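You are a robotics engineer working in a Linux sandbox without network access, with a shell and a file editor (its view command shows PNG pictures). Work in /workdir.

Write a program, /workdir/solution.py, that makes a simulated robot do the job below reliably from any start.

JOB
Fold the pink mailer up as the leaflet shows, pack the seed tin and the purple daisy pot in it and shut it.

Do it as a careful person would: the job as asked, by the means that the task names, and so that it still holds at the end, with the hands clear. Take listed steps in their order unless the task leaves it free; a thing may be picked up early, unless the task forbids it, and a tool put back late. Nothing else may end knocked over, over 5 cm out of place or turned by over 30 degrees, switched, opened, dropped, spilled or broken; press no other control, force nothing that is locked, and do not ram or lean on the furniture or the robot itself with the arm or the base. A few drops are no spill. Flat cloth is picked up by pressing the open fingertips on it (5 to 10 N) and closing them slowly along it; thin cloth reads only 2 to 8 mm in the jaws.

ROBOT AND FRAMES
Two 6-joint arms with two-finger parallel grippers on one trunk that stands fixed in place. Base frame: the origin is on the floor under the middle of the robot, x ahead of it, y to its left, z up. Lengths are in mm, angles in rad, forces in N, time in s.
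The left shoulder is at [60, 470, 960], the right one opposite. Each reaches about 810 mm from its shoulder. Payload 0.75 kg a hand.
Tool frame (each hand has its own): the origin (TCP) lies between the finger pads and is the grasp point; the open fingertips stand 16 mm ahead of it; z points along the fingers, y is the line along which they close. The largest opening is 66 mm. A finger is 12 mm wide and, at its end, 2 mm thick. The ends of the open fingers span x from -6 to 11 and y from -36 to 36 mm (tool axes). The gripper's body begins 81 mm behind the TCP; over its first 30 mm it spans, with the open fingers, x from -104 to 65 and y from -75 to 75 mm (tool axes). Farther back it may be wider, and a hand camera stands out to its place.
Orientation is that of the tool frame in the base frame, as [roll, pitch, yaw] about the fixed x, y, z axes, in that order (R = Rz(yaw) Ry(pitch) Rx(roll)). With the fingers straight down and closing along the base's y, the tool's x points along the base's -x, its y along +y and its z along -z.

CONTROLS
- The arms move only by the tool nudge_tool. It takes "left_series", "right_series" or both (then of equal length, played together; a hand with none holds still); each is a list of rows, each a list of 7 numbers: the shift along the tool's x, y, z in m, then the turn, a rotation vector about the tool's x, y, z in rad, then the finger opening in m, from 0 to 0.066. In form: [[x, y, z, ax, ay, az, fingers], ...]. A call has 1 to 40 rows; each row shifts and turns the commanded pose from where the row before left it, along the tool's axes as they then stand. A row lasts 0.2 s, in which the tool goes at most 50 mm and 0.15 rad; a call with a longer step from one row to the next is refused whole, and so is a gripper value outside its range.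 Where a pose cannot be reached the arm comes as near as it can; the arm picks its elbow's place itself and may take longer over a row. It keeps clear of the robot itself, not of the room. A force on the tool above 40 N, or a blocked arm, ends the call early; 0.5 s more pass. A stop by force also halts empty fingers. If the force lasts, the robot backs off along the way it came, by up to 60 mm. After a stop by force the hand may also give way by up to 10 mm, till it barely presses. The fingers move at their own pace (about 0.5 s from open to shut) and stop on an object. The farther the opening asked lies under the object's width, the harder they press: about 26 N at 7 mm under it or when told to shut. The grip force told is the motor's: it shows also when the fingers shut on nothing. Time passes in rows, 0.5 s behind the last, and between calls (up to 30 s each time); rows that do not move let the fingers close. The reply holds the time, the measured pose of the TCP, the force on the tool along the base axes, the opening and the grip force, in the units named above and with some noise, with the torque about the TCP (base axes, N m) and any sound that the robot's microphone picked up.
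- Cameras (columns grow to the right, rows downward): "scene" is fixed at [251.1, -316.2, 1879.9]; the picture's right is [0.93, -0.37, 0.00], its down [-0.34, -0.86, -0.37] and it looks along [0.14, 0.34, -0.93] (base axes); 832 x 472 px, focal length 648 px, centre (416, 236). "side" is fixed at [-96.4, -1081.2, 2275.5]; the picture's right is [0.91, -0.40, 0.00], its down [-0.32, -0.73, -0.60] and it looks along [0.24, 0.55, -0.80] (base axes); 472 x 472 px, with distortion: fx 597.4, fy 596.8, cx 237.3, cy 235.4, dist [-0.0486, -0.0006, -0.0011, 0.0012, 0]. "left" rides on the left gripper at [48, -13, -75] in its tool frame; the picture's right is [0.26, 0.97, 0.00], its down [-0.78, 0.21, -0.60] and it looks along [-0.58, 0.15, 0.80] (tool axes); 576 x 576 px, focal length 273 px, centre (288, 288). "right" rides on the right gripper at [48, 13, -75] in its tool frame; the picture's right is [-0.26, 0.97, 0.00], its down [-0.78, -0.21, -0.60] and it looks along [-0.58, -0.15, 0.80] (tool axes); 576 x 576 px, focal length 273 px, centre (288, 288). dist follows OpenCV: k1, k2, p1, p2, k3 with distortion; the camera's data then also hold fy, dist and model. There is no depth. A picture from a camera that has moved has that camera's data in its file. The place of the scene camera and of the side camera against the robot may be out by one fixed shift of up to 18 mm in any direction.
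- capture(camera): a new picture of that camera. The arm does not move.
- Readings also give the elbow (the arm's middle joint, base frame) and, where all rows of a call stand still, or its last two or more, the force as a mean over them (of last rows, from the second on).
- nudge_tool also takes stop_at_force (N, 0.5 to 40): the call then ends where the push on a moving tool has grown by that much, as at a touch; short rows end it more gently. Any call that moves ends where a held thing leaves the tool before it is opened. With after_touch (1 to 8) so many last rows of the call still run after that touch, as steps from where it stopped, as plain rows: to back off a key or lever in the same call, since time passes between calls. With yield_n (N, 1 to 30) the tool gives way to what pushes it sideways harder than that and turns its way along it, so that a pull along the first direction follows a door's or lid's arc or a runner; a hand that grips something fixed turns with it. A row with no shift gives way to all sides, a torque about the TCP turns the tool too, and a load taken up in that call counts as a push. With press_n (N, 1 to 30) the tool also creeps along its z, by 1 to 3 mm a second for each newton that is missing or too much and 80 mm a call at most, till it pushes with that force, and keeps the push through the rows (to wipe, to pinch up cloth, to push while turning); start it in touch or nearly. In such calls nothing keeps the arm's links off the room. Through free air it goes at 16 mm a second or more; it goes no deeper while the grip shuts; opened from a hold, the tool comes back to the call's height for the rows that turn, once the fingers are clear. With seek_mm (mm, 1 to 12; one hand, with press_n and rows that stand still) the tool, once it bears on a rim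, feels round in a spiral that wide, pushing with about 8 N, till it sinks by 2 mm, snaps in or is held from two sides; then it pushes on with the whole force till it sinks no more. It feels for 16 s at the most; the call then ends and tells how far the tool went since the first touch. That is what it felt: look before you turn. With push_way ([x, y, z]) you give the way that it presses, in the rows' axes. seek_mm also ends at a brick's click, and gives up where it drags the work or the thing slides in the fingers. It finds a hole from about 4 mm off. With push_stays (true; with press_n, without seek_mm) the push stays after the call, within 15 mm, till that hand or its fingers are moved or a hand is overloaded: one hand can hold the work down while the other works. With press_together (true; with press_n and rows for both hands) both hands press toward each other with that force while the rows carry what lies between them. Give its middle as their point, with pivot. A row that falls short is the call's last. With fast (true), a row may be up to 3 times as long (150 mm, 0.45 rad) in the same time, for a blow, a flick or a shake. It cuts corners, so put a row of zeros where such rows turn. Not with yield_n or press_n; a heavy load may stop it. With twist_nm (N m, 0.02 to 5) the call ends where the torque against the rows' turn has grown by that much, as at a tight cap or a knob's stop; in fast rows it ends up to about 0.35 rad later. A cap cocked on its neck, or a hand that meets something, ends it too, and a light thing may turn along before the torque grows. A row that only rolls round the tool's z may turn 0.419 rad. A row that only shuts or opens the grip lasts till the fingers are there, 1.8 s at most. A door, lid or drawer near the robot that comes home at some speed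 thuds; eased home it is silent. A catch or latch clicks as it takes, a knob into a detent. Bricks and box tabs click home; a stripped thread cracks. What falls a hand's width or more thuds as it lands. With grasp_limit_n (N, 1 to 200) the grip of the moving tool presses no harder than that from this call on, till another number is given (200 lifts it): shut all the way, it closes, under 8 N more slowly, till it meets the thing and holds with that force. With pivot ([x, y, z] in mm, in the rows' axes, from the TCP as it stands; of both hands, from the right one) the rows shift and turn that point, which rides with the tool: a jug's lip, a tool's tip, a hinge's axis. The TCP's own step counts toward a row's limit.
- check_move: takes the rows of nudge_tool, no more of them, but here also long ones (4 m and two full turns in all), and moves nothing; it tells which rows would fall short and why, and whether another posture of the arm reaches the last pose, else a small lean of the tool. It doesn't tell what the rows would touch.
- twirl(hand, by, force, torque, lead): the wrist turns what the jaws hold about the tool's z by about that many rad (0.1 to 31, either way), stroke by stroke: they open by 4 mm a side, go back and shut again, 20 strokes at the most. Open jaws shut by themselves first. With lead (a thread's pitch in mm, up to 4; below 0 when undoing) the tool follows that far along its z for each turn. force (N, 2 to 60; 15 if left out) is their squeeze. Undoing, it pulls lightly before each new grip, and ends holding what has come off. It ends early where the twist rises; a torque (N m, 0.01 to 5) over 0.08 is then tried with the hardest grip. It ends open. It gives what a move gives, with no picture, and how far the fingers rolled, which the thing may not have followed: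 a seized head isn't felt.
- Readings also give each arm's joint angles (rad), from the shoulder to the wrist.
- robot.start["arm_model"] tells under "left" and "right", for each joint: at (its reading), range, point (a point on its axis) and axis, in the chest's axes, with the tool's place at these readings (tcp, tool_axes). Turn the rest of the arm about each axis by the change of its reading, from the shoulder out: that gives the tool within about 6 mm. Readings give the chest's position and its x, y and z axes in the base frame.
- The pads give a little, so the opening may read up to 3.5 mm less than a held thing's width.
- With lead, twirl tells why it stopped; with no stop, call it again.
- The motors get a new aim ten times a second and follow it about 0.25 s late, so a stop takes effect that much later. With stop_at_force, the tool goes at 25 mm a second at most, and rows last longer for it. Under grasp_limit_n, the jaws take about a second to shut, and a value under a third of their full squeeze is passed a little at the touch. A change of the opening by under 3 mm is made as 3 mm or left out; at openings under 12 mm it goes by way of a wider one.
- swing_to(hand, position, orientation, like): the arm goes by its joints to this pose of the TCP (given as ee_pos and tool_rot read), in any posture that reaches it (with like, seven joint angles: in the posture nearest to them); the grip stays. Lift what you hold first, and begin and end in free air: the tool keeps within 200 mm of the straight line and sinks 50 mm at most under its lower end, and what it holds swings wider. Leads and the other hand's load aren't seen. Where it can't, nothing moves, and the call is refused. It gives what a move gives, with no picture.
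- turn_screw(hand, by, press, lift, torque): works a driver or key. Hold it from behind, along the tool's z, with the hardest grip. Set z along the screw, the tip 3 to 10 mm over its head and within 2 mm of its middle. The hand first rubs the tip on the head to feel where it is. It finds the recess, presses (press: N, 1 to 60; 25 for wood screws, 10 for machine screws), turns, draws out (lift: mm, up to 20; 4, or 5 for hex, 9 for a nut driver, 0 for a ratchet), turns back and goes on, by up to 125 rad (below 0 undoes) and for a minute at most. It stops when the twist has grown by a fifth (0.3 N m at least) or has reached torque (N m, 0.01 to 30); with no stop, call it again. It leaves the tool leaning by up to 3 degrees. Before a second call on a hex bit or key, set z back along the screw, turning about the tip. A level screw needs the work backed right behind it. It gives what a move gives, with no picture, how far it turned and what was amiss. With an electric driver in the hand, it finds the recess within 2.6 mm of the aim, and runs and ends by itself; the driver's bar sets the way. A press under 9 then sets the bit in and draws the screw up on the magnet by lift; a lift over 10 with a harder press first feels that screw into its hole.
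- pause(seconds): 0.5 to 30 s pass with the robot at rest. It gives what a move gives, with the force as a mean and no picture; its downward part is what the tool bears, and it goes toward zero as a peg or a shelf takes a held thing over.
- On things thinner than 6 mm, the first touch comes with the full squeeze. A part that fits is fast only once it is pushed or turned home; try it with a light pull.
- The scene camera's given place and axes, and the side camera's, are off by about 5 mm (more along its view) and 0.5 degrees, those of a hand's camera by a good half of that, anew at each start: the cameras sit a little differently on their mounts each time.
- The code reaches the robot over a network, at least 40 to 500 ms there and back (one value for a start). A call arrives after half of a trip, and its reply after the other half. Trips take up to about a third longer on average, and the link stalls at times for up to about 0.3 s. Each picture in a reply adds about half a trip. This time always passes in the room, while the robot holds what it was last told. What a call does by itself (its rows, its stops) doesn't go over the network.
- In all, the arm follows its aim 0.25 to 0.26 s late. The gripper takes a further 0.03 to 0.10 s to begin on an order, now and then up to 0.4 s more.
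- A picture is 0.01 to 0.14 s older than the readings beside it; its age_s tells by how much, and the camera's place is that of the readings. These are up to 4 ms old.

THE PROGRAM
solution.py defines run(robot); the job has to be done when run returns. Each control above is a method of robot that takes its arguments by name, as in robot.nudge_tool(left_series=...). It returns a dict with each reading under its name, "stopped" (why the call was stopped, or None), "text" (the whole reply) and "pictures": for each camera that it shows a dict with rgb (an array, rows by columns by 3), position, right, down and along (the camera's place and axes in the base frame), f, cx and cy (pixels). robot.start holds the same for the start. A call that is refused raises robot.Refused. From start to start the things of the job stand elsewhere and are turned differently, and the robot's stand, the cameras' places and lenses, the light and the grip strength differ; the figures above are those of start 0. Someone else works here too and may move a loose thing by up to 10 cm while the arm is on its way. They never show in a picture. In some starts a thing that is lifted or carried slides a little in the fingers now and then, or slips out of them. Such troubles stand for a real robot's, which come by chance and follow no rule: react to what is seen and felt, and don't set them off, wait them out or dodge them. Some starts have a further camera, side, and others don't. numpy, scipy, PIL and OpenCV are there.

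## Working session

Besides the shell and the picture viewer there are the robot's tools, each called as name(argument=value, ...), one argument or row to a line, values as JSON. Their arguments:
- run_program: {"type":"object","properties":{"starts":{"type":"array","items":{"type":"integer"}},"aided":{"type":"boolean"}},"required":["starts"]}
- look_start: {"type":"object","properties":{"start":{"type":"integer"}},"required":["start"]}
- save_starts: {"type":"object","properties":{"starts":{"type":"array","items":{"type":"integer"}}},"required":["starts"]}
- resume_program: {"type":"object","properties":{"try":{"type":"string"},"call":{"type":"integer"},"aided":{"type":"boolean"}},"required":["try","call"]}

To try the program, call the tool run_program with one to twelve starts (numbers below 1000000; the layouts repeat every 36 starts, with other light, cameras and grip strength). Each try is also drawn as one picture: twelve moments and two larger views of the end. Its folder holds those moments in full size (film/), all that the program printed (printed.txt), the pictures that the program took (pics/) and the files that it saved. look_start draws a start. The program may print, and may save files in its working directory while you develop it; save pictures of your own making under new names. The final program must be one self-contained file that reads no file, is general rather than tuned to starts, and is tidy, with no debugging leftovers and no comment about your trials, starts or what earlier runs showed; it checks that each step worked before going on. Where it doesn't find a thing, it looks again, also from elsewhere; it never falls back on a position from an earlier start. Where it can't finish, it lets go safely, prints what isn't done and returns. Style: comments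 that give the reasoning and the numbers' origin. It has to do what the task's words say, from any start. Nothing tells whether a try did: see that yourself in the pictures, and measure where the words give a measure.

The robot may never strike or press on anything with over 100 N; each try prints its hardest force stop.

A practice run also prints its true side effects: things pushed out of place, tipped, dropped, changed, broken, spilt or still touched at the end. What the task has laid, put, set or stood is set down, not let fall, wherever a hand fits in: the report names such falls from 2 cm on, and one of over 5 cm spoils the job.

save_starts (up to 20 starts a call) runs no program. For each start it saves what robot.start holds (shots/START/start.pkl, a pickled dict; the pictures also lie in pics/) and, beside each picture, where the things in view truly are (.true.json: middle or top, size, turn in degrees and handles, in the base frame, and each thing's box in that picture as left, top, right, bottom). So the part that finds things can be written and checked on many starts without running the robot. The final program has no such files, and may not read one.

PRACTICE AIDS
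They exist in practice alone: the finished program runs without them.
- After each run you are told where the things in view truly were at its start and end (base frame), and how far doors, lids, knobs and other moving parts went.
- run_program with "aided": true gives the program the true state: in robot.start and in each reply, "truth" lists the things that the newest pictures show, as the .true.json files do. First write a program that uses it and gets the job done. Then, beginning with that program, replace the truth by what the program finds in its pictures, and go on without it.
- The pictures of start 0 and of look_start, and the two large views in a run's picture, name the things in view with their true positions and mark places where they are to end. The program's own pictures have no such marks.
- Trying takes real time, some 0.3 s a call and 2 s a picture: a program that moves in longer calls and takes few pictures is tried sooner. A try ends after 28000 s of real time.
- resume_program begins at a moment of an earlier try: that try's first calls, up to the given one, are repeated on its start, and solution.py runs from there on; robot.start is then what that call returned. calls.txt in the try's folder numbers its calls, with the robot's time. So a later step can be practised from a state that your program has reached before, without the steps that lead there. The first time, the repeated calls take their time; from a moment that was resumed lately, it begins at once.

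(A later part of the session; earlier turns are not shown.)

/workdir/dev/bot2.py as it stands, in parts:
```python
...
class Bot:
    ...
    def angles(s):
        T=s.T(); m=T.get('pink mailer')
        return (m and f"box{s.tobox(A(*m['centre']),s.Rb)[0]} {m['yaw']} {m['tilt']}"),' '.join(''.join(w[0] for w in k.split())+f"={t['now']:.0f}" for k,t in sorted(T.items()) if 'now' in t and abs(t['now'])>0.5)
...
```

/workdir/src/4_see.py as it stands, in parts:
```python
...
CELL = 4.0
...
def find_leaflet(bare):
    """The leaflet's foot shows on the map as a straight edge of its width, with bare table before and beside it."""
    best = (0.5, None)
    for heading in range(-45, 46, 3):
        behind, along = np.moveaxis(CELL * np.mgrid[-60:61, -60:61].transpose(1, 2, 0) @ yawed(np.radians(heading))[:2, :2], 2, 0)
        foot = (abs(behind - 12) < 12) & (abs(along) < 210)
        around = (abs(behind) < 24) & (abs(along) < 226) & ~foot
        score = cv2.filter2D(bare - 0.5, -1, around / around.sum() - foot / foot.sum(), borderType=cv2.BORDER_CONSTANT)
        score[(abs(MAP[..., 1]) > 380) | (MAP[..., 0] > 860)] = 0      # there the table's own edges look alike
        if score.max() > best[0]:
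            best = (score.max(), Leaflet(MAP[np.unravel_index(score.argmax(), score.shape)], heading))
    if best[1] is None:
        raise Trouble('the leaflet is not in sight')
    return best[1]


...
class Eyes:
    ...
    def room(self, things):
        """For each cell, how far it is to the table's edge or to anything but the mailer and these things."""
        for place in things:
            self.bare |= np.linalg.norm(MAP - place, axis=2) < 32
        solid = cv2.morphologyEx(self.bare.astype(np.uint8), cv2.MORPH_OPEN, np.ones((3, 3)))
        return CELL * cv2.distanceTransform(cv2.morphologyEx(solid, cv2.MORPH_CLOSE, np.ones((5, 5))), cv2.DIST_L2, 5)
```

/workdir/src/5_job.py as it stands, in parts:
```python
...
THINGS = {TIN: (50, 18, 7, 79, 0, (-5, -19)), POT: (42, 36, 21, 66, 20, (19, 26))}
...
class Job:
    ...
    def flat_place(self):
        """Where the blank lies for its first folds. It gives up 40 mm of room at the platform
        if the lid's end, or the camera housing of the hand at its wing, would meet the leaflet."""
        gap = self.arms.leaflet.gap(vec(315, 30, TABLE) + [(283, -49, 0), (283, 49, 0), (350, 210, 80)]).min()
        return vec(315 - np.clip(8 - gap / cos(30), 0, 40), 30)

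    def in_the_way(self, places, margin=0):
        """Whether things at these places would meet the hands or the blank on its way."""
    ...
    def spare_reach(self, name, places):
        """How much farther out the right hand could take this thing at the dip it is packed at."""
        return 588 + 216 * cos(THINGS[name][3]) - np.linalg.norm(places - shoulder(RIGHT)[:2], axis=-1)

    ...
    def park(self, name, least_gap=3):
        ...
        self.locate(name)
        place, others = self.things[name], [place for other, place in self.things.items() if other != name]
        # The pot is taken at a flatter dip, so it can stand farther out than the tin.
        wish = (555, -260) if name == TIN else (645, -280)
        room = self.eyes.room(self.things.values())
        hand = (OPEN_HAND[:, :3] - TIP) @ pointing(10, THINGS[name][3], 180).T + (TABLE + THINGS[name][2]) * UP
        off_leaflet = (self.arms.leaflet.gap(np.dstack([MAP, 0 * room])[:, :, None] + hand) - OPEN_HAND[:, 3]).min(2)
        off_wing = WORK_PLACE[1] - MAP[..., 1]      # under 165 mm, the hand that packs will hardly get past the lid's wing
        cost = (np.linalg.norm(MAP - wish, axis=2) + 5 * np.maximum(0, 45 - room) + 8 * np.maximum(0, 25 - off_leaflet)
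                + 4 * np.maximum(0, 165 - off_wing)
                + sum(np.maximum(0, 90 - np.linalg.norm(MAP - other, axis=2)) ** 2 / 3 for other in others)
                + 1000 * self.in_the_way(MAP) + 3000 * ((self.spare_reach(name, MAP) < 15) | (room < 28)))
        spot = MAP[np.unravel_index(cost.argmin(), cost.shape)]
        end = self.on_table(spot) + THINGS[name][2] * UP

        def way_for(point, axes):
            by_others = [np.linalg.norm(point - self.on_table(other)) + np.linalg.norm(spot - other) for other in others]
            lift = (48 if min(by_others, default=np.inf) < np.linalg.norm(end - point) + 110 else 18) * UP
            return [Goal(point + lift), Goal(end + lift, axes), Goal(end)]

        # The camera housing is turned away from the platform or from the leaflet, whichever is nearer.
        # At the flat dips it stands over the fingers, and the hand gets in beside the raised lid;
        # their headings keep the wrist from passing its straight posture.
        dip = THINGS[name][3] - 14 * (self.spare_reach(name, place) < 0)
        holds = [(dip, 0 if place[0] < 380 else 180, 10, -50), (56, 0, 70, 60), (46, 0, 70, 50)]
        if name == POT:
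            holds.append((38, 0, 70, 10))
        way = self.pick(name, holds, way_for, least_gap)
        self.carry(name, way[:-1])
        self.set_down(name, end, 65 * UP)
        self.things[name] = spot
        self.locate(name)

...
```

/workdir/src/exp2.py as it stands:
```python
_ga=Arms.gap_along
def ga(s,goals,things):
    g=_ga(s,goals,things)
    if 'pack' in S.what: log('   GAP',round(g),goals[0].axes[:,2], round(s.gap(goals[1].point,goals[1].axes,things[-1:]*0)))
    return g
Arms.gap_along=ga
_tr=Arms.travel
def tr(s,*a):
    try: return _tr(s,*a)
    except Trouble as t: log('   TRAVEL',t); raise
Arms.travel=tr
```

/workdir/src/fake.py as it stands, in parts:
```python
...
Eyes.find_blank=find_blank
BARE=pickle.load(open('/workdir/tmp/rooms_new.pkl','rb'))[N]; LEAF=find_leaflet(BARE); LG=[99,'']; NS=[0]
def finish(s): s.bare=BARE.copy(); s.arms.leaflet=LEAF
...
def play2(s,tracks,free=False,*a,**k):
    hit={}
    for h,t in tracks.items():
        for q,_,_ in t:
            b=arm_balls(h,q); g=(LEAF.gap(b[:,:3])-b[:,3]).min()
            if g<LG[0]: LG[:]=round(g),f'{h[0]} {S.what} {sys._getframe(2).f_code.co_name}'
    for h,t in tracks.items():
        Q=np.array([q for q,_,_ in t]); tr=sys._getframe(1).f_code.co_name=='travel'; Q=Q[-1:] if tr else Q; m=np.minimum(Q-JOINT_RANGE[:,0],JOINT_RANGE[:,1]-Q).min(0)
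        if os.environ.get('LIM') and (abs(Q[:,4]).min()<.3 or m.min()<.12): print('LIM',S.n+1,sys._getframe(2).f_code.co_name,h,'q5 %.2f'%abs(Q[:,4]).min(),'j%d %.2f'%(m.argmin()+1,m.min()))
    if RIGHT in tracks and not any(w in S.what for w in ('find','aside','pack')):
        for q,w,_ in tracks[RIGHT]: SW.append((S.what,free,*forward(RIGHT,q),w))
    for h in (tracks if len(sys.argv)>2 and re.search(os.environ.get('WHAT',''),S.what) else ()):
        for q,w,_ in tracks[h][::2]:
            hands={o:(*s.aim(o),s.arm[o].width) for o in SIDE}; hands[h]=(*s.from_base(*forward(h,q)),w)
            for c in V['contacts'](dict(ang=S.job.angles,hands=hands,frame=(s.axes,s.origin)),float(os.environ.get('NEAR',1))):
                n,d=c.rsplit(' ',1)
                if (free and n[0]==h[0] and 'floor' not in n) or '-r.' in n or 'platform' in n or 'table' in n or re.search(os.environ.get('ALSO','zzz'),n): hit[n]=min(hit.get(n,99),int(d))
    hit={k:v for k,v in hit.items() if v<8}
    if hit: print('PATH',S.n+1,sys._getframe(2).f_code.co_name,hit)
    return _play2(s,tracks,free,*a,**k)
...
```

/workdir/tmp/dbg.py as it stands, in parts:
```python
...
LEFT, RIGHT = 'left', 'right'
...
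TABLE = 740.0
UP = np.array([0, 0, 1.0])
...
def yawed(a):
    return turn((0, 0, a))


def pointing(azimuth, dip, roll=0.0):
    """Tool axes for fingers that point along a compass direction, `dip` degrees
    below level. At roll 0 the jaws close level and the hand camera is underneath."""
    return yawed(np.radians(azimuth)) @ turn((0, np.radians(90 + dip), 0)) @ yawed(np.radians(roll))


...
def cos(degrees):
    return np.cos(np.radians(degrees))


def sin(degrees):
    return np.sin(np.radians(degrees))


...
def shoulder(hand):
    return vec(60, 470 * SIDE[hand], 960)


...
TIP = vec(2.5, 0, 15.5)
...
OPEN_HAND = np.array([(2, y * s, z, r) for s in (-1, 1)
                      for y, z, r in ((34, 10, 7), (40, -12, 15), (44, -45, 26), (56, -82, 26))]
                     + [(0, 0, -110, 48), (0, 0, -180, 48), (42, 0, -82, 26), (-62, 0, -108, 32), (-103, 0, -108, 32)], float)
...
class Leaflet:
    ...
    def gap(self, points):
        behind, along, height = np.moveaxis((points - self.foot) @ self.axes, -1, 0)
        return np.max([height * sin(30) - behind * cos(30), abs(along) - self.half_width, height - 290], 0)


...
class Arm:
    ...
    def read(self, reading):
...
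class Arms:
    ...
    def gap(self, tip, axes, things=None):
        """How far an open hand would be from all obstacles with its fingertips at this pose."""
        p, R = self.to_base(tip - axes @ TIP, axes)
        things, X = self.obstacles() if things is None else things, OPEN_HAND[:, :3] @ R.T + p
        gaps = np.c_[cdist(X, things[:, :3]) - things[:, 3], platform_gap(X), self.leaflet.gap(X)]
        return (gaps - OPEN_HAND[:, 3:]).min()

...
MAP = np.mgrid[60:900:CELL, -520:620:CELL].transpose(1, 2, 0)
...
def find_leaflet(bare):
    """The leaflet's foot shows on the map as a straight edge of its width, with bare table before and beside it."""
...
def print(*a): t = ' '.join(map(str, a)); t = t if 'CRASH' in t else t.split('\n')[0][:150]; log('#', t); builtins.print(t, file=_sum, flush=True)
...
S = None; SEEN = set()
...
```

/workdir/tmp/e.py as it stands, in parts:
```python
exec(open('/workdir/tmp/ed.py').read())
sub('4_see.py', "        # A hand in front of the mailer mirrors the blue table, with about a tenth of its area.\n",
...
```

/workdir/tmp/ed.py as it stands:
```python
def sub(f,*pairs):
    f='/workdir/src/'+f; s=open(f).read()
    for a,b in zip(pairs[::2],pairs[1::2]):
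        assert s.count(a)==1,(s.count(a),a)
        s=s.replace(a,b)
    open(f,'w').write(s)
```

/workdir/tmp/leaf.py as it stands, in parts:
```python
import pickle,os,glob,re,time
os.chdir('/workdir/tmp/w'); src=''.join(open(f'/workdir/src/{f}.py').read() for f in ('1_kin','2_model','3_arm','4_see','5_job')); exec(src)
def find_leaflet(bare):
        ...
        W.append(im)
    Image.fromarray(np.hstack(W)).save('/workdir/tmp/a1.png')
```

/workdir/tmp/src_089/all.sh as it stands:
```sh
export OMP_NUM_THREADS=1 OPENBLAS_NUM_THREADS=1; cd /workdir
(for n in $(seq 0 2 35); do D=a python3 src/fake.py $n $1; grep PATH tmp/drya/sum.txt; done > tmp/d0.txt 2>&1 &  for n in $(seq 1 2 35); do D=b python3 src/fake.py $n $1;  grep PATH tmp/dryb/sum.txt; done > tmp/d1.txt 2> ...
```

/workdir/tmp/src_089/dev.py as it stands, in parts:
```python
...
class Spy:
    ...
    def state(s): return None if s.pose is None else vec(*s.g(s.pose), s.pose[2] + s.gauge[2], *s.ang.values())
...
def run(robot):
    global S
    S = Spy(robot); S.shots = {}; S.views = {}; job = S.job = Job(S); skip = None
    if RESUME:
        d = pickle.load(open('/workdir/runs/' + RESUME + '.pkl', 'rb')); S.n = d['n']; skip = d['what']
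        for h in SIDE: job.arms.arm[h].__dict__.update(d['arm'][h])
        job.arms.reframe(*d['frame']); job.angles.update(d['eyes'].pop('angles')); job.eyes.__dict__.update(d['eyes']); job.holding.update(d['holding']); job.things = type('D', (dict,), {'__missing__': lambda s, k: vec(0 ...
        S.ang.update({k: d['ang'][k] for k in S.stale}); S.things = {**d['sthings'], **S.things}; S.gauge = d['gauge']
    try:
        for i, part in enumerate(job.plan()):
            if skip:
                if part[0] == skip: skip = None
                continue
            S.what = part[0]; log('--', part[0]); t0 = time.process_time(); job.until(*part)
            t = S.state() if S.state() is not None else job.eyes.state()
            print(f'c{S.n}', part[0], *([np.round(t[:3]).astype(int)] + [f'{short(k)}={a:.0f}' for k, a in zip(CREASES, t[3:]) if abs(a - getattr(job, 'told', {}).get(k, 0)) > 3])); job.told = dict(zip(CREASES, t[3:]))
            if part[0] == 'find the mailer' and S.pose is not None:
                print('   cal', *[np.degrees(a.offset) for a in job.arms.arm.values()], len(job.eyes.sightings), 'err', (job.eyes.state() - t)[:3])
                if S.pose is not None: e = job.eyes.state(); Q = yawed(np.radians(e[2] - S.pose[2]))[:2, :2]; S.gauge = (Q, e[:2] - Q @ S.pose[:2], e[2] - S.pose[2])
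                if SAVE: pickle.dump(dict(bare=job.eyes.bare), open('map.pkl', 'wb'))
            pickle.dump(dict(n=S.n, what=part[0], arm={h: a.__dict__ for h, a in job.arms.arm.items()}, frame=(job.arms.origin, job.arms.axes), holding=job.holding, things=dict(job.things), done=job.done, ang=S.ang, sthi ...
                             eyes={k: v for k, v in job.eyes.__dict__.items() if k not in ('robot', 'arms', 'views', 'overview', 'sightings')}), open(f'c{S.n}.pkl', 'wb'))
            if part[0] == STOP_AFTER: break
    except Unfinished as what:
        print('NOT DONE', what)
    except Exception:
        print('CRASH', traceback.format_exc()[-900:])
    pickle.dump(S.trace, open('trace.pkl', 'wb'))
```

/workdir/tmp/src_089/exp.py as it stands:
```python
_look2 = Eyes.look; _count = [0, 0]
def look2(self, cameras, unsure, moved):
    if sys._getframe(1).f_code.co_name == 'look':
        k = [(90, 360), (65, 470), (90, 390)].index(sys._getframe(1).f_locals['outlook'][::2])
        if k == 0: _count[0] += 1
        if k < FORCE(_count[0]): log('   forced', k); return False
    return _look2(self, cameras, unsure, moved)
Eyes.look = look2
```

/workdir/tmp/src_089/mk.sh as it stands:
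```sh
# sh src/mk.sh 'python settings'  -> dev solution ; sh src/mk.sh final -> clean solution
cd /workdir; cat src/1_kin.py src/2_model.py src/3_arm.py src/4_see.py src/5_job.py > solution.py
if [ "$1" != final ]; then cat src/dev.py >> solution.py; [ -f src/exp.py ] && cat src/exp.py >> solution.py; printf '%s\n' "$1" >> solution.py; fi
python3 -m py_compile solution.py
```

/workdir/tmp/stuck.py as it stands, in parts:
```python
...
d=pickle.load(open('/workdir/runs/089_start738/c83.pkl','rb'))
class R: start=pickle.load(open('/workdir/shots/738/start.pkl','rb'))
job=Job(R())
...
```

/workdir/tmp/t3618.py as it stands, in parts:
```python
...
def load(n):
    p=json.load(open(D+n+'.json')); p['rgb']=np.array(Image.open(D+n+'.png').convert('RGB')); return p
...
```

```bash
cd /workdir; grep -n -A140 'pack the seed' tmp/dry/out.txt | sed -n '62,135p' | cut -c1-100
```

```text
441-   GAP -5 [-0.2  0.7 -0.7] 16
442-   GAP -12 [-0.3  0.6 -0.7] 10
443-   GAP -14 [-0.4  0.5 -0.7] 1
444-   GAP -10 [-0.5  0.4 -0.7] -9
445-306 travel.play2 |r [149 -268 60] e[0 0 0] F[0 -1 0]
446-306 THING seed tin [ 540. -248.] err [266.  32.]
447-307 pick.play2 |r [149 -268 26] e[0 0 0] F[0 -1 0]
448-308 grasp.play2 |r [149 -268 7] e[0 0 0] F[0 -1 0]
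449-309 grasp.play2 |r [149 -268 7] e[0 0 0] F[0 -1 0] w49.0
450-310 carry.play2 |r [149 -268 25] e[0 0 0] F[0 -1 0] w49.0
451-311 carry.play2 |r [149 -268 25] e[0 0 0] F[0 -1 0] w49.0
452-312 set_down.play2 |r [149 -268 14] e[0 0 0] F[0 -1 0] w49.0
453-313 set_down.play2 |r [149 -268 3] e[0 0 0] F[0 -1 0] w49.0
454-314 set_down.play2 |r [149 -268 3] e[0 0 0] F[0 -1 0] w57.0
455-315 set_down.play2 |r [149 -268 72] e[0 0 0] F[0 -1 0] w57.0
456-315 THING seed tin [ 540. -248.] err [266.  32.]
457-316 travel.play2 |r [-58 -58 84] e[0 0 0] F[0 -1 0] w30.0
458-317 hold_front.play2 |r [-54 -40 46] e[0 0 0] F[0 -1 0] w30.0
459-318 hold_front.play2 |r [-55 -40 46] e[0 0 0] F[0 -1 0] w8.0
460-319 pinch.play2 |r [-55 -40 46] e[0 0 0] F[0 -1 0] w2.0
461-320 hold_front.play2 |r [-55 -40 46] e[0 0 0] F[0 -1 0]
462-321 hold_front.play2 |r [-55 -40 46] e[0 0 0] F[0 -1 0]
463-321 LOOK [391.  40.   0.] front=90 
464-322 release.play2 |r [-59 -58 84] e[0 0 0] F[0 -1 0] w36.0
465-323 travel.play2 |r [13 -206 188] e[0 0 0] F[0 -1 0]
466-323 LOOK [391.  40.   0.]  
467-323 THING seed tin [ 540. -248.] err [266.  32.]
468-   GAP -29 [ 0.1 -0.1 -1. ] -29
469-   GAP -31 [ 0.1 -0.1 -1. ] -31
470-   GAP -29 [ 0.2 -0.1 -1. ] -29
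471-   GAP -22 [ 0.2 -0.1 -1. ] -22
472-   GAP -16 [ 0.2 -0.  -1. ] -16
473-   GAP -13 [ 0.2  0.  -1. ] -13
474-   GAP -9 [ 0.2  0.  -1. ] -9
475-   GAP -5 [ 0.2  0.1 -1. ] -5
476-   GAP -1 [ 0.2  0.1 -1. ] -1
477-   GAP -3 [ 0.1  0.1 -1. ] -3
478-   GAP -5 [ 0.1  0.1 -1. ] -5
479-   GAP -6 [ 0.1  0.2 -1. ] -6
480-   GAP -6 [ 0.1  0.2 -1. ] -6
481-   GAP -6 [ 0.   0.2 -1. ] -6
482-   GAP -3 [ 0.   0.2 -1. ] -3
483-   GAP 0 [-0.   0.2 -1. ] 0
484-   GAP -3 [-0.1  0.2 -1. ] -3
485-   GAP -12 [-0.1  0.2 -1. ] -12
486-   GAP -21 [-0.1  0.1 -1. ] -21
487-   GAP -29 [-0.1  0.1 -1. ] -29
488-   TRAVEL the right arm would run into its end stops
489-   TRAVEL the right arm would run into its end stops
490-   TRAVEL the right arm would run into its end stops
491-   TRAVEL the right arm would run into its end stops
492-   TRAVEL the right arm would run into its end stops
493-   TRAVEL the right arm would run into its end stops
494-   TRAVEL the right arm would run into its end stops
495-   TRAVEL the right arm would run into its end stops
496-   TRAVEL the right arm would run into its end stops
497-   TRAVEL the right arm would run into its end stops
498-323 THING seed tin [ 540. -248.] err [266.  32.]
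499-   GAP -29 [ 0.1 -0.1 -1. ] -29
500-   GAP -31 [ 0.1 -0.1 -1. ] -31
501-   GAP -29 [ 0.2 -0.1 -1. ] -29
502-   GAP -22 [ 0.2 -0.1 -1. ] -22
503-   GAP -16 [ 0.2 -0.  -1. ] -16
504-   GAP -13 [ 0.2  0.  -1. ] -13
505-   GAP -9 [ 0.2  0.  -1. ] -9
506-   GAP -6 [ 0.2  0.1 -1. ] -5
507-   GAP -6 [ 0.2  0.1 -1. ] -1
508-   GAP -6 [ 0.1  0.1 -1. ] -3
509-   GAP -6 [ 0.1  0.1 -1. ] -5
510-   GAP -6 [ 0.1  0.2 -1. ] -6
511-   GAP -6 [ 0.1  0.2 -1. ] -6
512-   GAP -6 [ 0.   0.2 -1. ] -6
513-   GAP -6 [ 0.   0.2 -1. ] -3
514-   GAP -6 [-0.   0.2 -1. ] 0
```

```bash
cd /workdir; python3 - <<'E'
exec(open('/workdir/tmp/ed.py').read())
sub('5_job.py', "8 * np.maximum(0, 25 - off_leaflet)", "4 * np.maximum(0, 25 - off_leaflet)",
"3000 * ((self.spare_reach(name, MAP) < 15) | (room < 28)))", "3000 * ((self.spare_reach(name, MAP) < 15) | (room < 28) | (off_leaflet < 8)))")
E
cat > tmp/cost.py <<'E'
import pickle,os,sys
os.chdir('/workdir/tmp/w'); src=''.join(open(f'/workdir/src/{f}.py').read() for f in ('1_kin','2_model','3_arm','4_see','5_job')); exec(src)
from PIL import Image
R=pickle.load(open('/workdir/tmp/rooms_new.pkl','rb')); ims=[]
class Rb: start=pickle.load(open('/workdir/shots/738/start.pkl','rb'))
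for n in map(int,sys.argv[1:]):
  for name in THINGS:
    job=Job(Rb()); job.eyes.bare=R[n].copy(); job.arms.leaflet=find_leaflet(R[n]); job.angles['back']=90
    room=job.eyes.room([(469,-247),(495,-290),(480,-270)] if n==18 else [])
    hand=(OPEN_HAND[:,:3]-TIP)@pointing(10,THINGS[name][3],180).T+(TABLE+THINGS[name][2])*UP
    off=(job.arms.leaflet.gap(np.dstack([MAP,0*room])[:,:,None]+hand)-OPEN_HAND[:,3]).min(2)
    im=np.dstack([255*(off>=8),200*(room>=28)+55*(room>=45),255*(~job.in_the_way(MAP)&(job.spare_reach(name,MAP)>=15))]).astype(np.uint8)
    im=im[100:180,25:125][::-1,::-1]; im=cv2.resize(im,None,fx=4,fy=4,interpolation=cv2.INTER_NEAREST)
    for x in range(500,780,50): cv2.line(im,(0,778-x),(400,778-x),(90,90,90)); cv2.putText(im,str(x),(0,778-x),0,.4,(0,0,0))
    for y in range(-400,-20,50): cv2.line(im,(-22-y,0),(-22-y,320),(90,90,90)); cv2.putText(im,str(y),(-22-y,315),0,.4,(0,0,0))
    ims.append(im)
Image.fromarray(np.vstack([np.hstack(ims[i:i+4]) for i in range(0,len(ims),4)])).save('/workdir/tmp/a1.png')
E
python3 tmp/cost.py 18 4 15 20 2 5
```

```text
(no output)
```

View /workdir/tmp/a1.png

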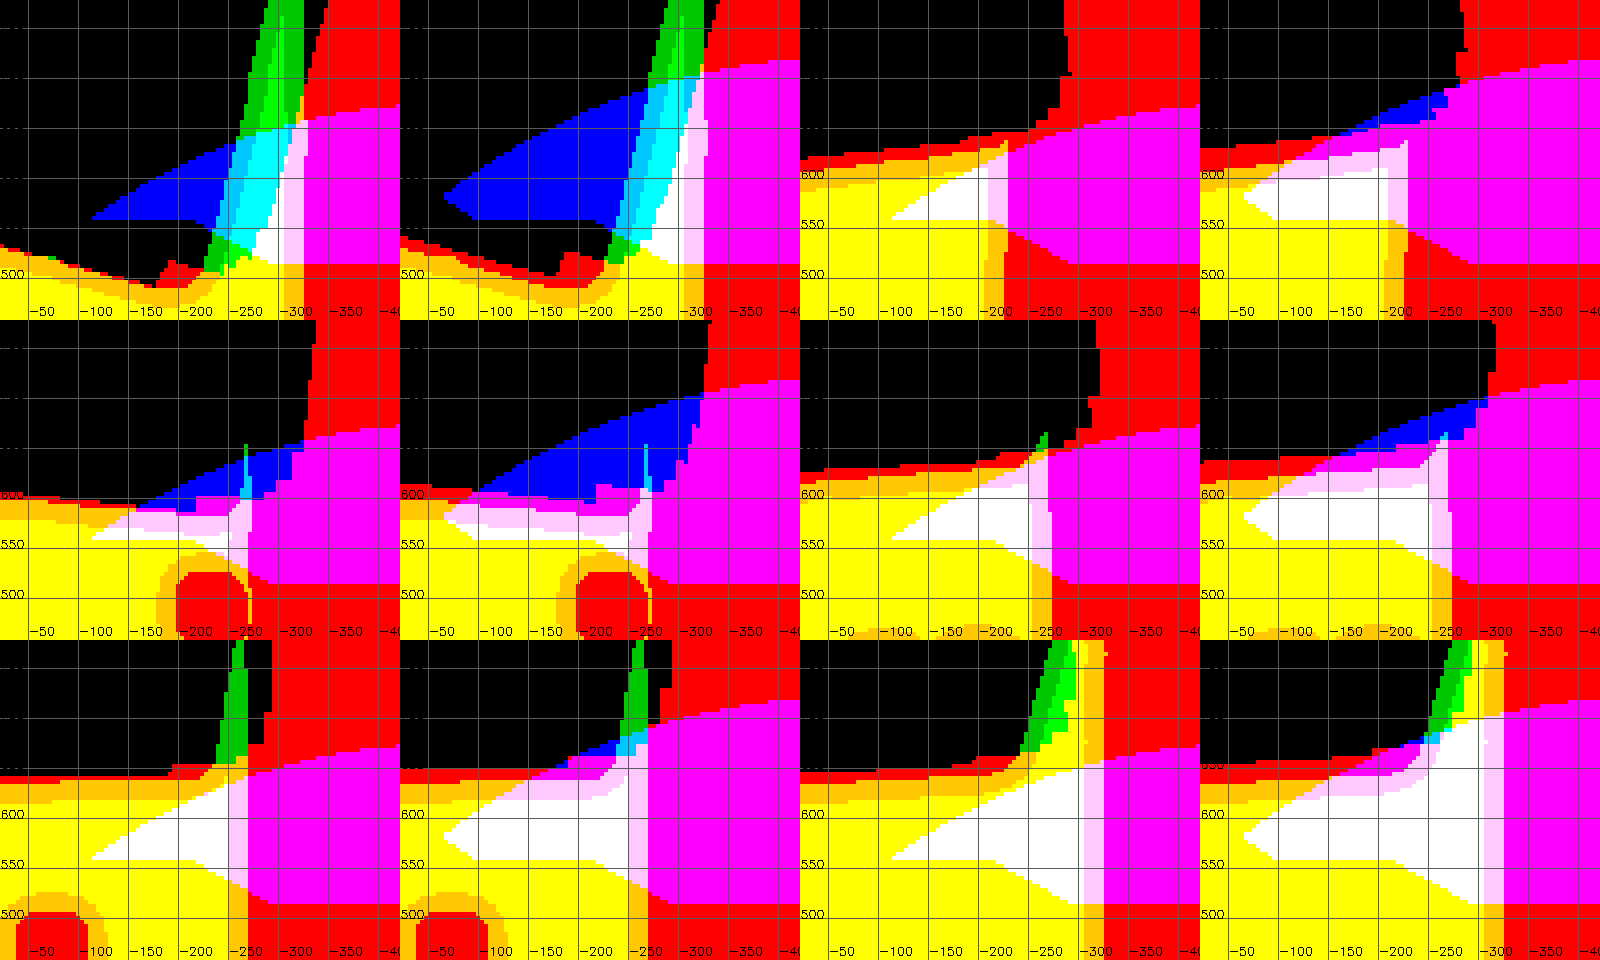

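```bash
cd /workdir; python3 - <<'E'
exec(open('/workdir/tmp/ed.py').read())
sub('4_see.py', """        for place in things:
            self.bare |= np.linalg.norm(MAP - place, axis=2) < 32
""", """        patches = cv2.connectedComponents((~self.bare).astype(np.uint8))[1]
        small = np.bincount(patches.ravel())[patches] * CELL ** 2 < 70 ** 2
        for place in things:
            # Seen from a low camera, a thing also hides a small patch of the table behind it.
            distance = np.linalg.norm(MAP - place, axis=2)
            self.bare |= (distance < 32) | small & np.isin(patches, patches[distance < 60])
""")
sub('5_job.py', """        holds = [(dip, 0 if place[0] < 380 else 180, 10, -50), (56, 0, 70, 60), (46, 0, 70, 50)]
""", """        # With the housing turned in, the wrist's last joint meets its stop where the heading is the arm's own.
        heading = min(10, np.degrees(np.arctan2(*(spot - shoulder(RIGHT)[:2])[::-1])) - 12)
        holds = [(dip, 0 if place[0] < 380 else 180, heading, -50), (56, 0, 70, 60), (46, 0, 70, 50)]
""")
E
sh src/mk.sh 'FORCE=lambda n:0'; cp tmp/all.txt tmp/all_prev.txt; time sh src/all.sh > tmp/all.txt; grep -c 'ALL DONE' tmp/all.txt; sed "s/\['ALL DONE[^']*'\]/ok/" tmp/all.txt | sort -n
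```

```text
36
0 412 ok [ 560. -152.] [ 636. -152.] 76 S 12 LEAF 72 l raise the back wall grip 315.0
1 402 ok [ 590. -151.] [ 660. -208.] 90 S 12 LEAF 63 r move the purple daisy pot aside set_down 315.0
2 412 ok [ 552. -248.] [ 640. -248.] 88 S 12 LEAF 25 r move the purple daisy pot aside set_down 315.0
3 412 [, 'ALL DONE [319] MB'] [ 560. -152.] [ 636. -152.] 76 S 12 LEAF 40 r move the purple daisy pot aside set_down 315.0
4 412 ok [ 560. -144.] [ 612. -212.] 86 S 12 LEAF -9 l raise the back wall grip 315.0
5 402 ok [ 561. -218.] [ 644. -280.] 104 S 12 LEAF 24 l raise the back wall pinch 315.0
6 409 ok [ 556. -260.] [ 644. -260.] 88 S 10 LEAF 36 r move the purple daisy pot aside carry 315.0
7 402 ok [ 556. -252.] [ 637. -179.] 109 S 12 LEAF 46 l raise the back wall grip 315.0
8 412 ok [ 560. -204.] [ 644. -204.] 84 S 12 LEAF 96 l raise the back wall grip 315.0
9 412 ok [ 560. -200.] [ 644. -200.] 84 S 12 LEAF 40 r move the purple daisy pot aside carry 315.0
10 411 ok [ 560. -152.] [ 640. -156.] 80 S 12 LEAF 72 r move the purple daisy pot aside set_down 315.0
11 412 ok [ 560. -196.] [ 644. -200.] 84 S 12 LEAF 78 r move the purple daisy pot aside grasp 315.0
12 411 ok [ 556. -248.] [ 648. -248.] 92 S 12 LEAF 87 l raise the back wall grip 315.0
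13 412 ok [ 560. -164.] [ 644. -164.] 84 S 12 LEAF 83 l raise the back wall pinch 315.0
14 411 ok [ 560. -196.] [ 644. -196.] 84 S 12 LEAF 5 l raise the back wall grip 306.0
15 409 ok [ 556. -252.] [ 568. -164.] 89 S 10 LEAF 25 l raise the back wall grip 315.0
16 409 ok [ 556. -260.] [ 644. -280.] 90 S 10 LEAF -27 l raise the back wall grip 310.0
17 411 ok [ 552. -248.] [ 644. -248.] 92 S 12 LEAF 75 l raise the back wall grip 315.0
18 410 [, 'ALL DONE [319] MB'] [ 528. -292.] [ 628. -312.] 102 S 10 LEAF -13 r fold the right back ear fold_ear 275.0
19 412 ok [ 560. -196.] [ 644. -196.] 84 S 12 LEAF 50 l raise the back wall pinch 315.0
20 409 ok [ 536. -256.] [ 616. -252.] 80 S 10 LEAF 9 l raise the back wall pinch 315.0
21 402 ok [ 560. -208.] [ 611. -109.] 111 S 12 LEAF 78 l raise the back wall pinch 315.0
22 411 ok [ 556. -260.] [ 644. -280.] 90 S 12 LEAF 47 r prise up a lid wing bear_down 315.0
23 409 ok [ 560. -212.] [ 644. -212.] 84 S 10 LEAF 12 l raise the back wall grip 297.0
24 401 ok [ 602. -224.] [ 684. -256.] 88 S 12 LEAF 27 l raise the back wall grip 315.0
25 412 [, 'ALL DONE [318] MB'] [ 576. -160.] [ 648. -172.] 73 S 12 LEAF 91 r move the purple daisy pot aside set_down 315.0
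26 412 ok [ 560. -148.] [ 640. -156.] 80 S 12 LEAF 69 r move the purple daisy pot aside set_down 315.0
27 402 [, 'ALL DONE [318] MB'] [ 552. -256.] [ 583. -173.] 89 S 12 LEAF 64 l raise the back wall pinch 315.0
28 401 ok [ 624. -228.] [ 577. -155.] 87 S 12 LEAF 29 l raise the back wall grip 315.0
29 412 ok [ 556. -260.] [ 644. -260.] 88 S 12 LEAF 57 l raise the back wall grip 315.0
30 412 ok [ 560. -200.] [ 644. -200.] 84 S 12 LEAF 24 l raise the back wall grip 315.0
31 412 ok [ 556. -260.] [ 644. -264.] 88 S 12 LEAF 18 l raise the back wall grip 315.0
32 412 [, 'ALL DONE [318] MB'] [ 560. -156.] [ 644. -164.] 84 S 12 LEAF 91 r move the purple daisy pot aside set_down 315.0
33 413 ok [ 560. -156.] [ 644. -164.] 84 S 12 LEAF 97 l raise the back wall grip 315.0
34 399 ok [ 556. -256.] [ 553. -164.] 92 S 10 LEAF 12 l raise the back wall grip 290.0
35 412 ok [ 556. -244.] [ 648. -244.] 92 S 12 LEAF 48 r move the purple daisy pot aside set_down 315.0
real	2m26.358s
user	4m33.829s
sys	0m12.616s
```

```bash
cd /workdir; python3 - <<'E'
exec(open('/workdir/tmp/ed.py').read())
sub('5_job.py', "[(283, -49, 0), (283, 49, 0), (350, 210, 80)]", "[(283, -49, 0), (283, 49, 0), (338, 140, 52), (350, 210, 80)]")
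s=open('src/fake.py').read()
s=s.replace("            if g<LG[0]:","            if os.environ.get('LG') and g<8: LS[f'{h[0]} {S.what} {sys._getframe(2).f_code.co_name} ball{(LEAF.gap(b[:,:3])-b[:,3]).argmin()}']=min(round(g),LS.get(f'{h[0]} {S.what} {sys._getframe(2).f_code.co_name} ball{(LEAF.gap(b[:,:3])-b[:,3]).argmin()}',99))\n            if g<LG[0]:").replace("NS=[0]","NS=[0]; LS={}")
s+="\nif LS: builtins.print(*LS.items(),sep='\\n')\n"
open('src/fake.py','w').write(s)
E
sh src/mk.sh 'FORCE=lambda n:0'; export OMP_NUM_THREADS=1; for n in 4 16 14 18; do LG=1 python3 src/fake.py $n | cut -c1-250; done; awk 'length>128' src/[1-5]*.py
```

```text
4 412 ['ALL DONE [318] MB'] [ 560. -144.] [ 612. -212.] 86 S 12 LEAF 9 l raise the back wall pinch 294.0
16 410 ['ALL DONE [318] MB'] [ 556. -260.] [ 644. -280.] 90 S 10 LEAF 3 l raise the back wall grip 275.0
('l raise the back wall grip ball12', 3)
('l raise the back wall pinch ball12', 5)
14 411 ['ALL DONE [318] MB'] [ 560. -196.] [ 644. -196.] 84 S 12 LEAF 12 l raise the back wall grip 299.0
18 410 ['JUMP left 0 [ 1.   0.9  0.3 -0.   2.   1. ] [1.  0.7 0.6 0.  1.9 0.9]', 'ALL DONE [318] MB'] [ 528. -292.] [ 628. -312.] 102 S 10 LEAF -13 r fold the right back ear fold_ear 275.0
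('r fold the right back ear fold_ear ball3', -13)
        behind, along = np.moveaxis(CELL * np.mgrid[-60:61, -60:61].transpose(1, 2, 0) @ yawed(np.radians(heading))[:2, :2], 2, 0)
```

```bash
cd /workdir; python3 - <<'E'
exec(open('/workdir/tmp/ed.py').read())
sub('4_see.py', """    best = (0.5, None)
    for heading in range(-45, 46, 3):
        behind, along = np.moveaxis(CELL * np.mgrid[-60:61, -60:61].transpose(1, 2, 0) @ yawed(np.radians(heading))[:2, :2], 2, 0)
""", """    best, (x, y) = (0.5, None), CELL * np.mgrid[-60:61, -60:61]
    for heading in range(-36, 37, 3):
        behind, along = x * cos(heading) + y * sin(heading), y * cos(heading) - x * sin(heading)
""")
E
sh src/mk.sh 'FORCE=lambda n:0'; export OMP_NUM_THREADS=1; for n in 16 18 0; do WHAT='prise|raise|bend the front' python3 src/fake.py $n 1 | cut -c1-250; grep PATH tmp/dry/sum.txt | cut -c1-200; done; grep -n "platform" dev/viz.py | cut -c1-220; python3 - <<'E'
import pickle,numpy as np
R=pickle.load(open('/workdir/tmp/rooms_new.pkl','rb'))
for n in (16,18,4,14,23,34): print(n,[60+4*int(np.argmax(R[n][:,(y+520)//4])) for y in (-160,200,260)])
E
```

```text
16 410 ['ALL DONE [318] MB'] [ 556. -260.] [ 644. -280.] 90 S 10 LEAF 3 l raise the back wall grip 275.0
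PATH 73 bear_down {'r.rail-platform': -3}
PATH 74 bear_down {'r.rail-platform': -3}
PATH 75 grip {'r.rail-platform': -3}
PATH 77 grip {'r.rail-platform': -3, 'l.fing+1-table': 1}
PATH 78 pinch {'r.rail-platform': -3}
PATH 79 raise_back {'r.rail-platform': -3}
PATH 80 back_off {'r.rail-platform': -3}
PATH 81 back_off {'r.rail-platform': -3}
PATH 82 release {'r.rail-platform': -3}
18 410 ['JUMP left 0 [ 1.   0.9  0.3 -0.   2.   1. ] [1.  0.7 0.6 0.  1.9 0.9]', 'ALL DONE [318] MB'] [ 528. -292.] [ 628. -312.] 102 S 10 LEAF -13 r fold the right back ear fold_ear 275.0
PATH 73 bear_down {'r.rail-platform': -3}
PATH 74 bear_down {'r.rail-platform': -3}
PATH 75 grip {'r.rail-platform': -3}
PATH 77 grip {'r.rail-platform': -3, 'l.fing+1-table': 1}
PATH 78 pinch {'r.rail-platform': -3}
PATH 79 raise_back {'r.rail-platform': -3}
PATH 80 back_off {'r.rail-platform': -3}
PATH 81 back_off {'r.rail-platform': -3}
PATH 82 release {'r.rail-platform': -3}
0 412 ['ALL DONE [318] MB'] [ 560. -152.] [ 636. -152.] 76 S 12 LEAF 72 l raise the back wall grip 315.0
PATH 58 slide {'l.d405-r.d405': -15}
PATH 79 grip {'l.fing+1-table': 1}
37:            if d<40: out.append(f'{h[0]}.{k}-platform {d-(25 if B[np.maximum(B[:,0]-160,B[:,2]-830).argmin(),2]<825 else 5):.0f}')
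16 [168, 164, 168]
18 [156, 160, 160]
4 [160, 160, 160]
14 [168, 164, 156]
23 [164, 172, 172]
34 [168, 164, 164]
```

```bash
cd /workdir; sed -n 1,40p dev/viz.py | cut -c1-260
```

```text
"""viz.py trace.pkl out.png idx...   draws states and lists contacts"""
import sys, pickle
exec(open('/workdir/dev/a_kin.py').read()); rv=turn
exec(open('/workdir/dev/a_model.py').read())
from scipy.spatial import ConvexHull
def boxpts(x,y,z): return np.array([[a,b,c] for a in x for b in y for c in z],float)
def hand_parts(h,w):
    P={}
    for s in(1,-1):
        st=[(16,-1.5,6.5,2),(0,-7,11,8.5),(-20,-17,18,18.5),(-50,-30,29,29),(-70,-30,29,29)]
        pts=np.array([[x,s*(w/2+y),z] for z,x0,x1,t in st for x in(x0,x1) for y in(0,t)],float)
        P['tip%+d'%s]=pts[:8]; P['fing%+d'%s]=pts[4:]
    P['rail']=boxpts((-22,22),(-76,76),(-95,-70)); P['body']=boxpts((-32,32),(-42,42),(-210,-95))
    P['cam']=boxpts((22,58),(-13*SIDE[h]-11,-13*SIDE[h]+11),(-95,-70)); P['d405']=boxpts((-125,-32),(-23,23),(-130,-88))
    return P
def panel_pts(step=3):
    S={}
    for n,(_,_,_,poly) in PANELS.items():
        a=np.array(poly,'f4'); g=np.mgrid[a[:,0].min():a[:,0].max():step,a[:,1].min():a[:,1].max():step].reshape(2,-1).T
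        g=[p for p in g if cv2.pointPolygonTest(a,(float(p[0]),float(p[1])),False)>=0]
        for p,q in zip(a,np.roll(a,-1,0)): g+=list(np.linspace(p,q,int(np.linalg.norm(q-p)/1.5)+2))
        S[n]=np.c_[np.array(g),np.zeros(len(g))]
    return S
PP=panel_pts()
def placed(st):
    Rb,tb=np.eye(3),vec(0,0,0)
    if st.get('box'):
        ax,o=st['frame']; Rb=ax.T@yawed(np.radians(st['box'][1])); tb=ax.T@(st['box'][0]-o); tb[2]=0
    return {n:(Rb@Q,Rb@t+tb) for n,(Q,t) in panel_poses(st['ang']).items()}
def contacts(st,within=3):
    out=[]; poses=placed(st); H={}
    for h,(p,R,w) in st['hands'].items():
        for k,pts in hand_parts(h,w).items():
            X=pts@R.T+p; eq=ConvexHull(X).equations; H[h,k]=(X,eq)
            if X[:,2].min()<within and not k.startswith('tip'): out.append(f'{h[0]}.{k}-table {X[:,2].min():.0f}')
            ax,o=st['frame']; B=X@ax.T+o; d=np.maximum(B[:,0]-160,B[:,2]-830).min()
            if d<40: out.append(f'{h[0]}.{k}-platform {d-(25 if B[np.maximum(B[:,0]-160,B[:,2]-830).argmin(),2]<825 else 5):.0f}')
            for n,(Q,t) in poses.items():
                Y=PP[n]@Q.T+t; d=(Y@eq[:,:3].T+eq[:,3]).max(1); i=d.argmin()
                if d[i]-1.4<within: out.append(f'{h[0]}.{k}-{n} {d[i]-1.4:.0f}')
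```

```bash
cd /workdir; sed -i 's/It gives up 40 mm of room/It gives up to 32 mm of its room/; s/np.clip(8 - gap \/ cos(30), 0, 40)/np.clip(8 - gap \/ cos(30), 0, 32)/' src/5_job.py; rm -f src/exp.py src/exp2.py; sh src/mk.sh 'FORCE=lambda n:0'; export OMP_NUM_THREADS=1; for n in 16 18; do LG=1 python3 src/fake.py $n | cut -c1-250; done; python3 - <<'E'
s=open('/workdir/src/dev.py').read()
s=s.replace("len(job.eyes.sightings), 'err', (job.eyes.state() - t)[:3])","len(job.eyes.sightings), 'err', (job.eyes.state() - t)[:3], 'leaflet', job.arms.leaflet.foot[:2], job.flat_place())")
open('/workdir/src/dev.py','w').write(s)
E
sh src/mk.sh 'AIDED_LOOK=False; AIDED_THINGS=False'; cp -r src tmp/src_090
```

```text
16 410 ['ALL DONE [318] MB'] [ 556. -260.] [ 644. -280.] 90 S 10 LEAF -4 l raise the back wall grip 283.0
('l raise the back wall grip ball12', -4)
('l raise the back wall pinch ball12', -2)
18 410 ['JUMP left 0 [ 1.   0.9  0.3 -0.   2.   1. ] [1.  0.7 0.6 0.  1.9 0.9]', 'ALL DONE [318] MB'] [ 528. -292.] [ 628. -312.] 102 S 10 LEAF -13 r fold the right back ear fold_ear 283.0
('r fold the right back ear fold_ear ball3', -13)
```

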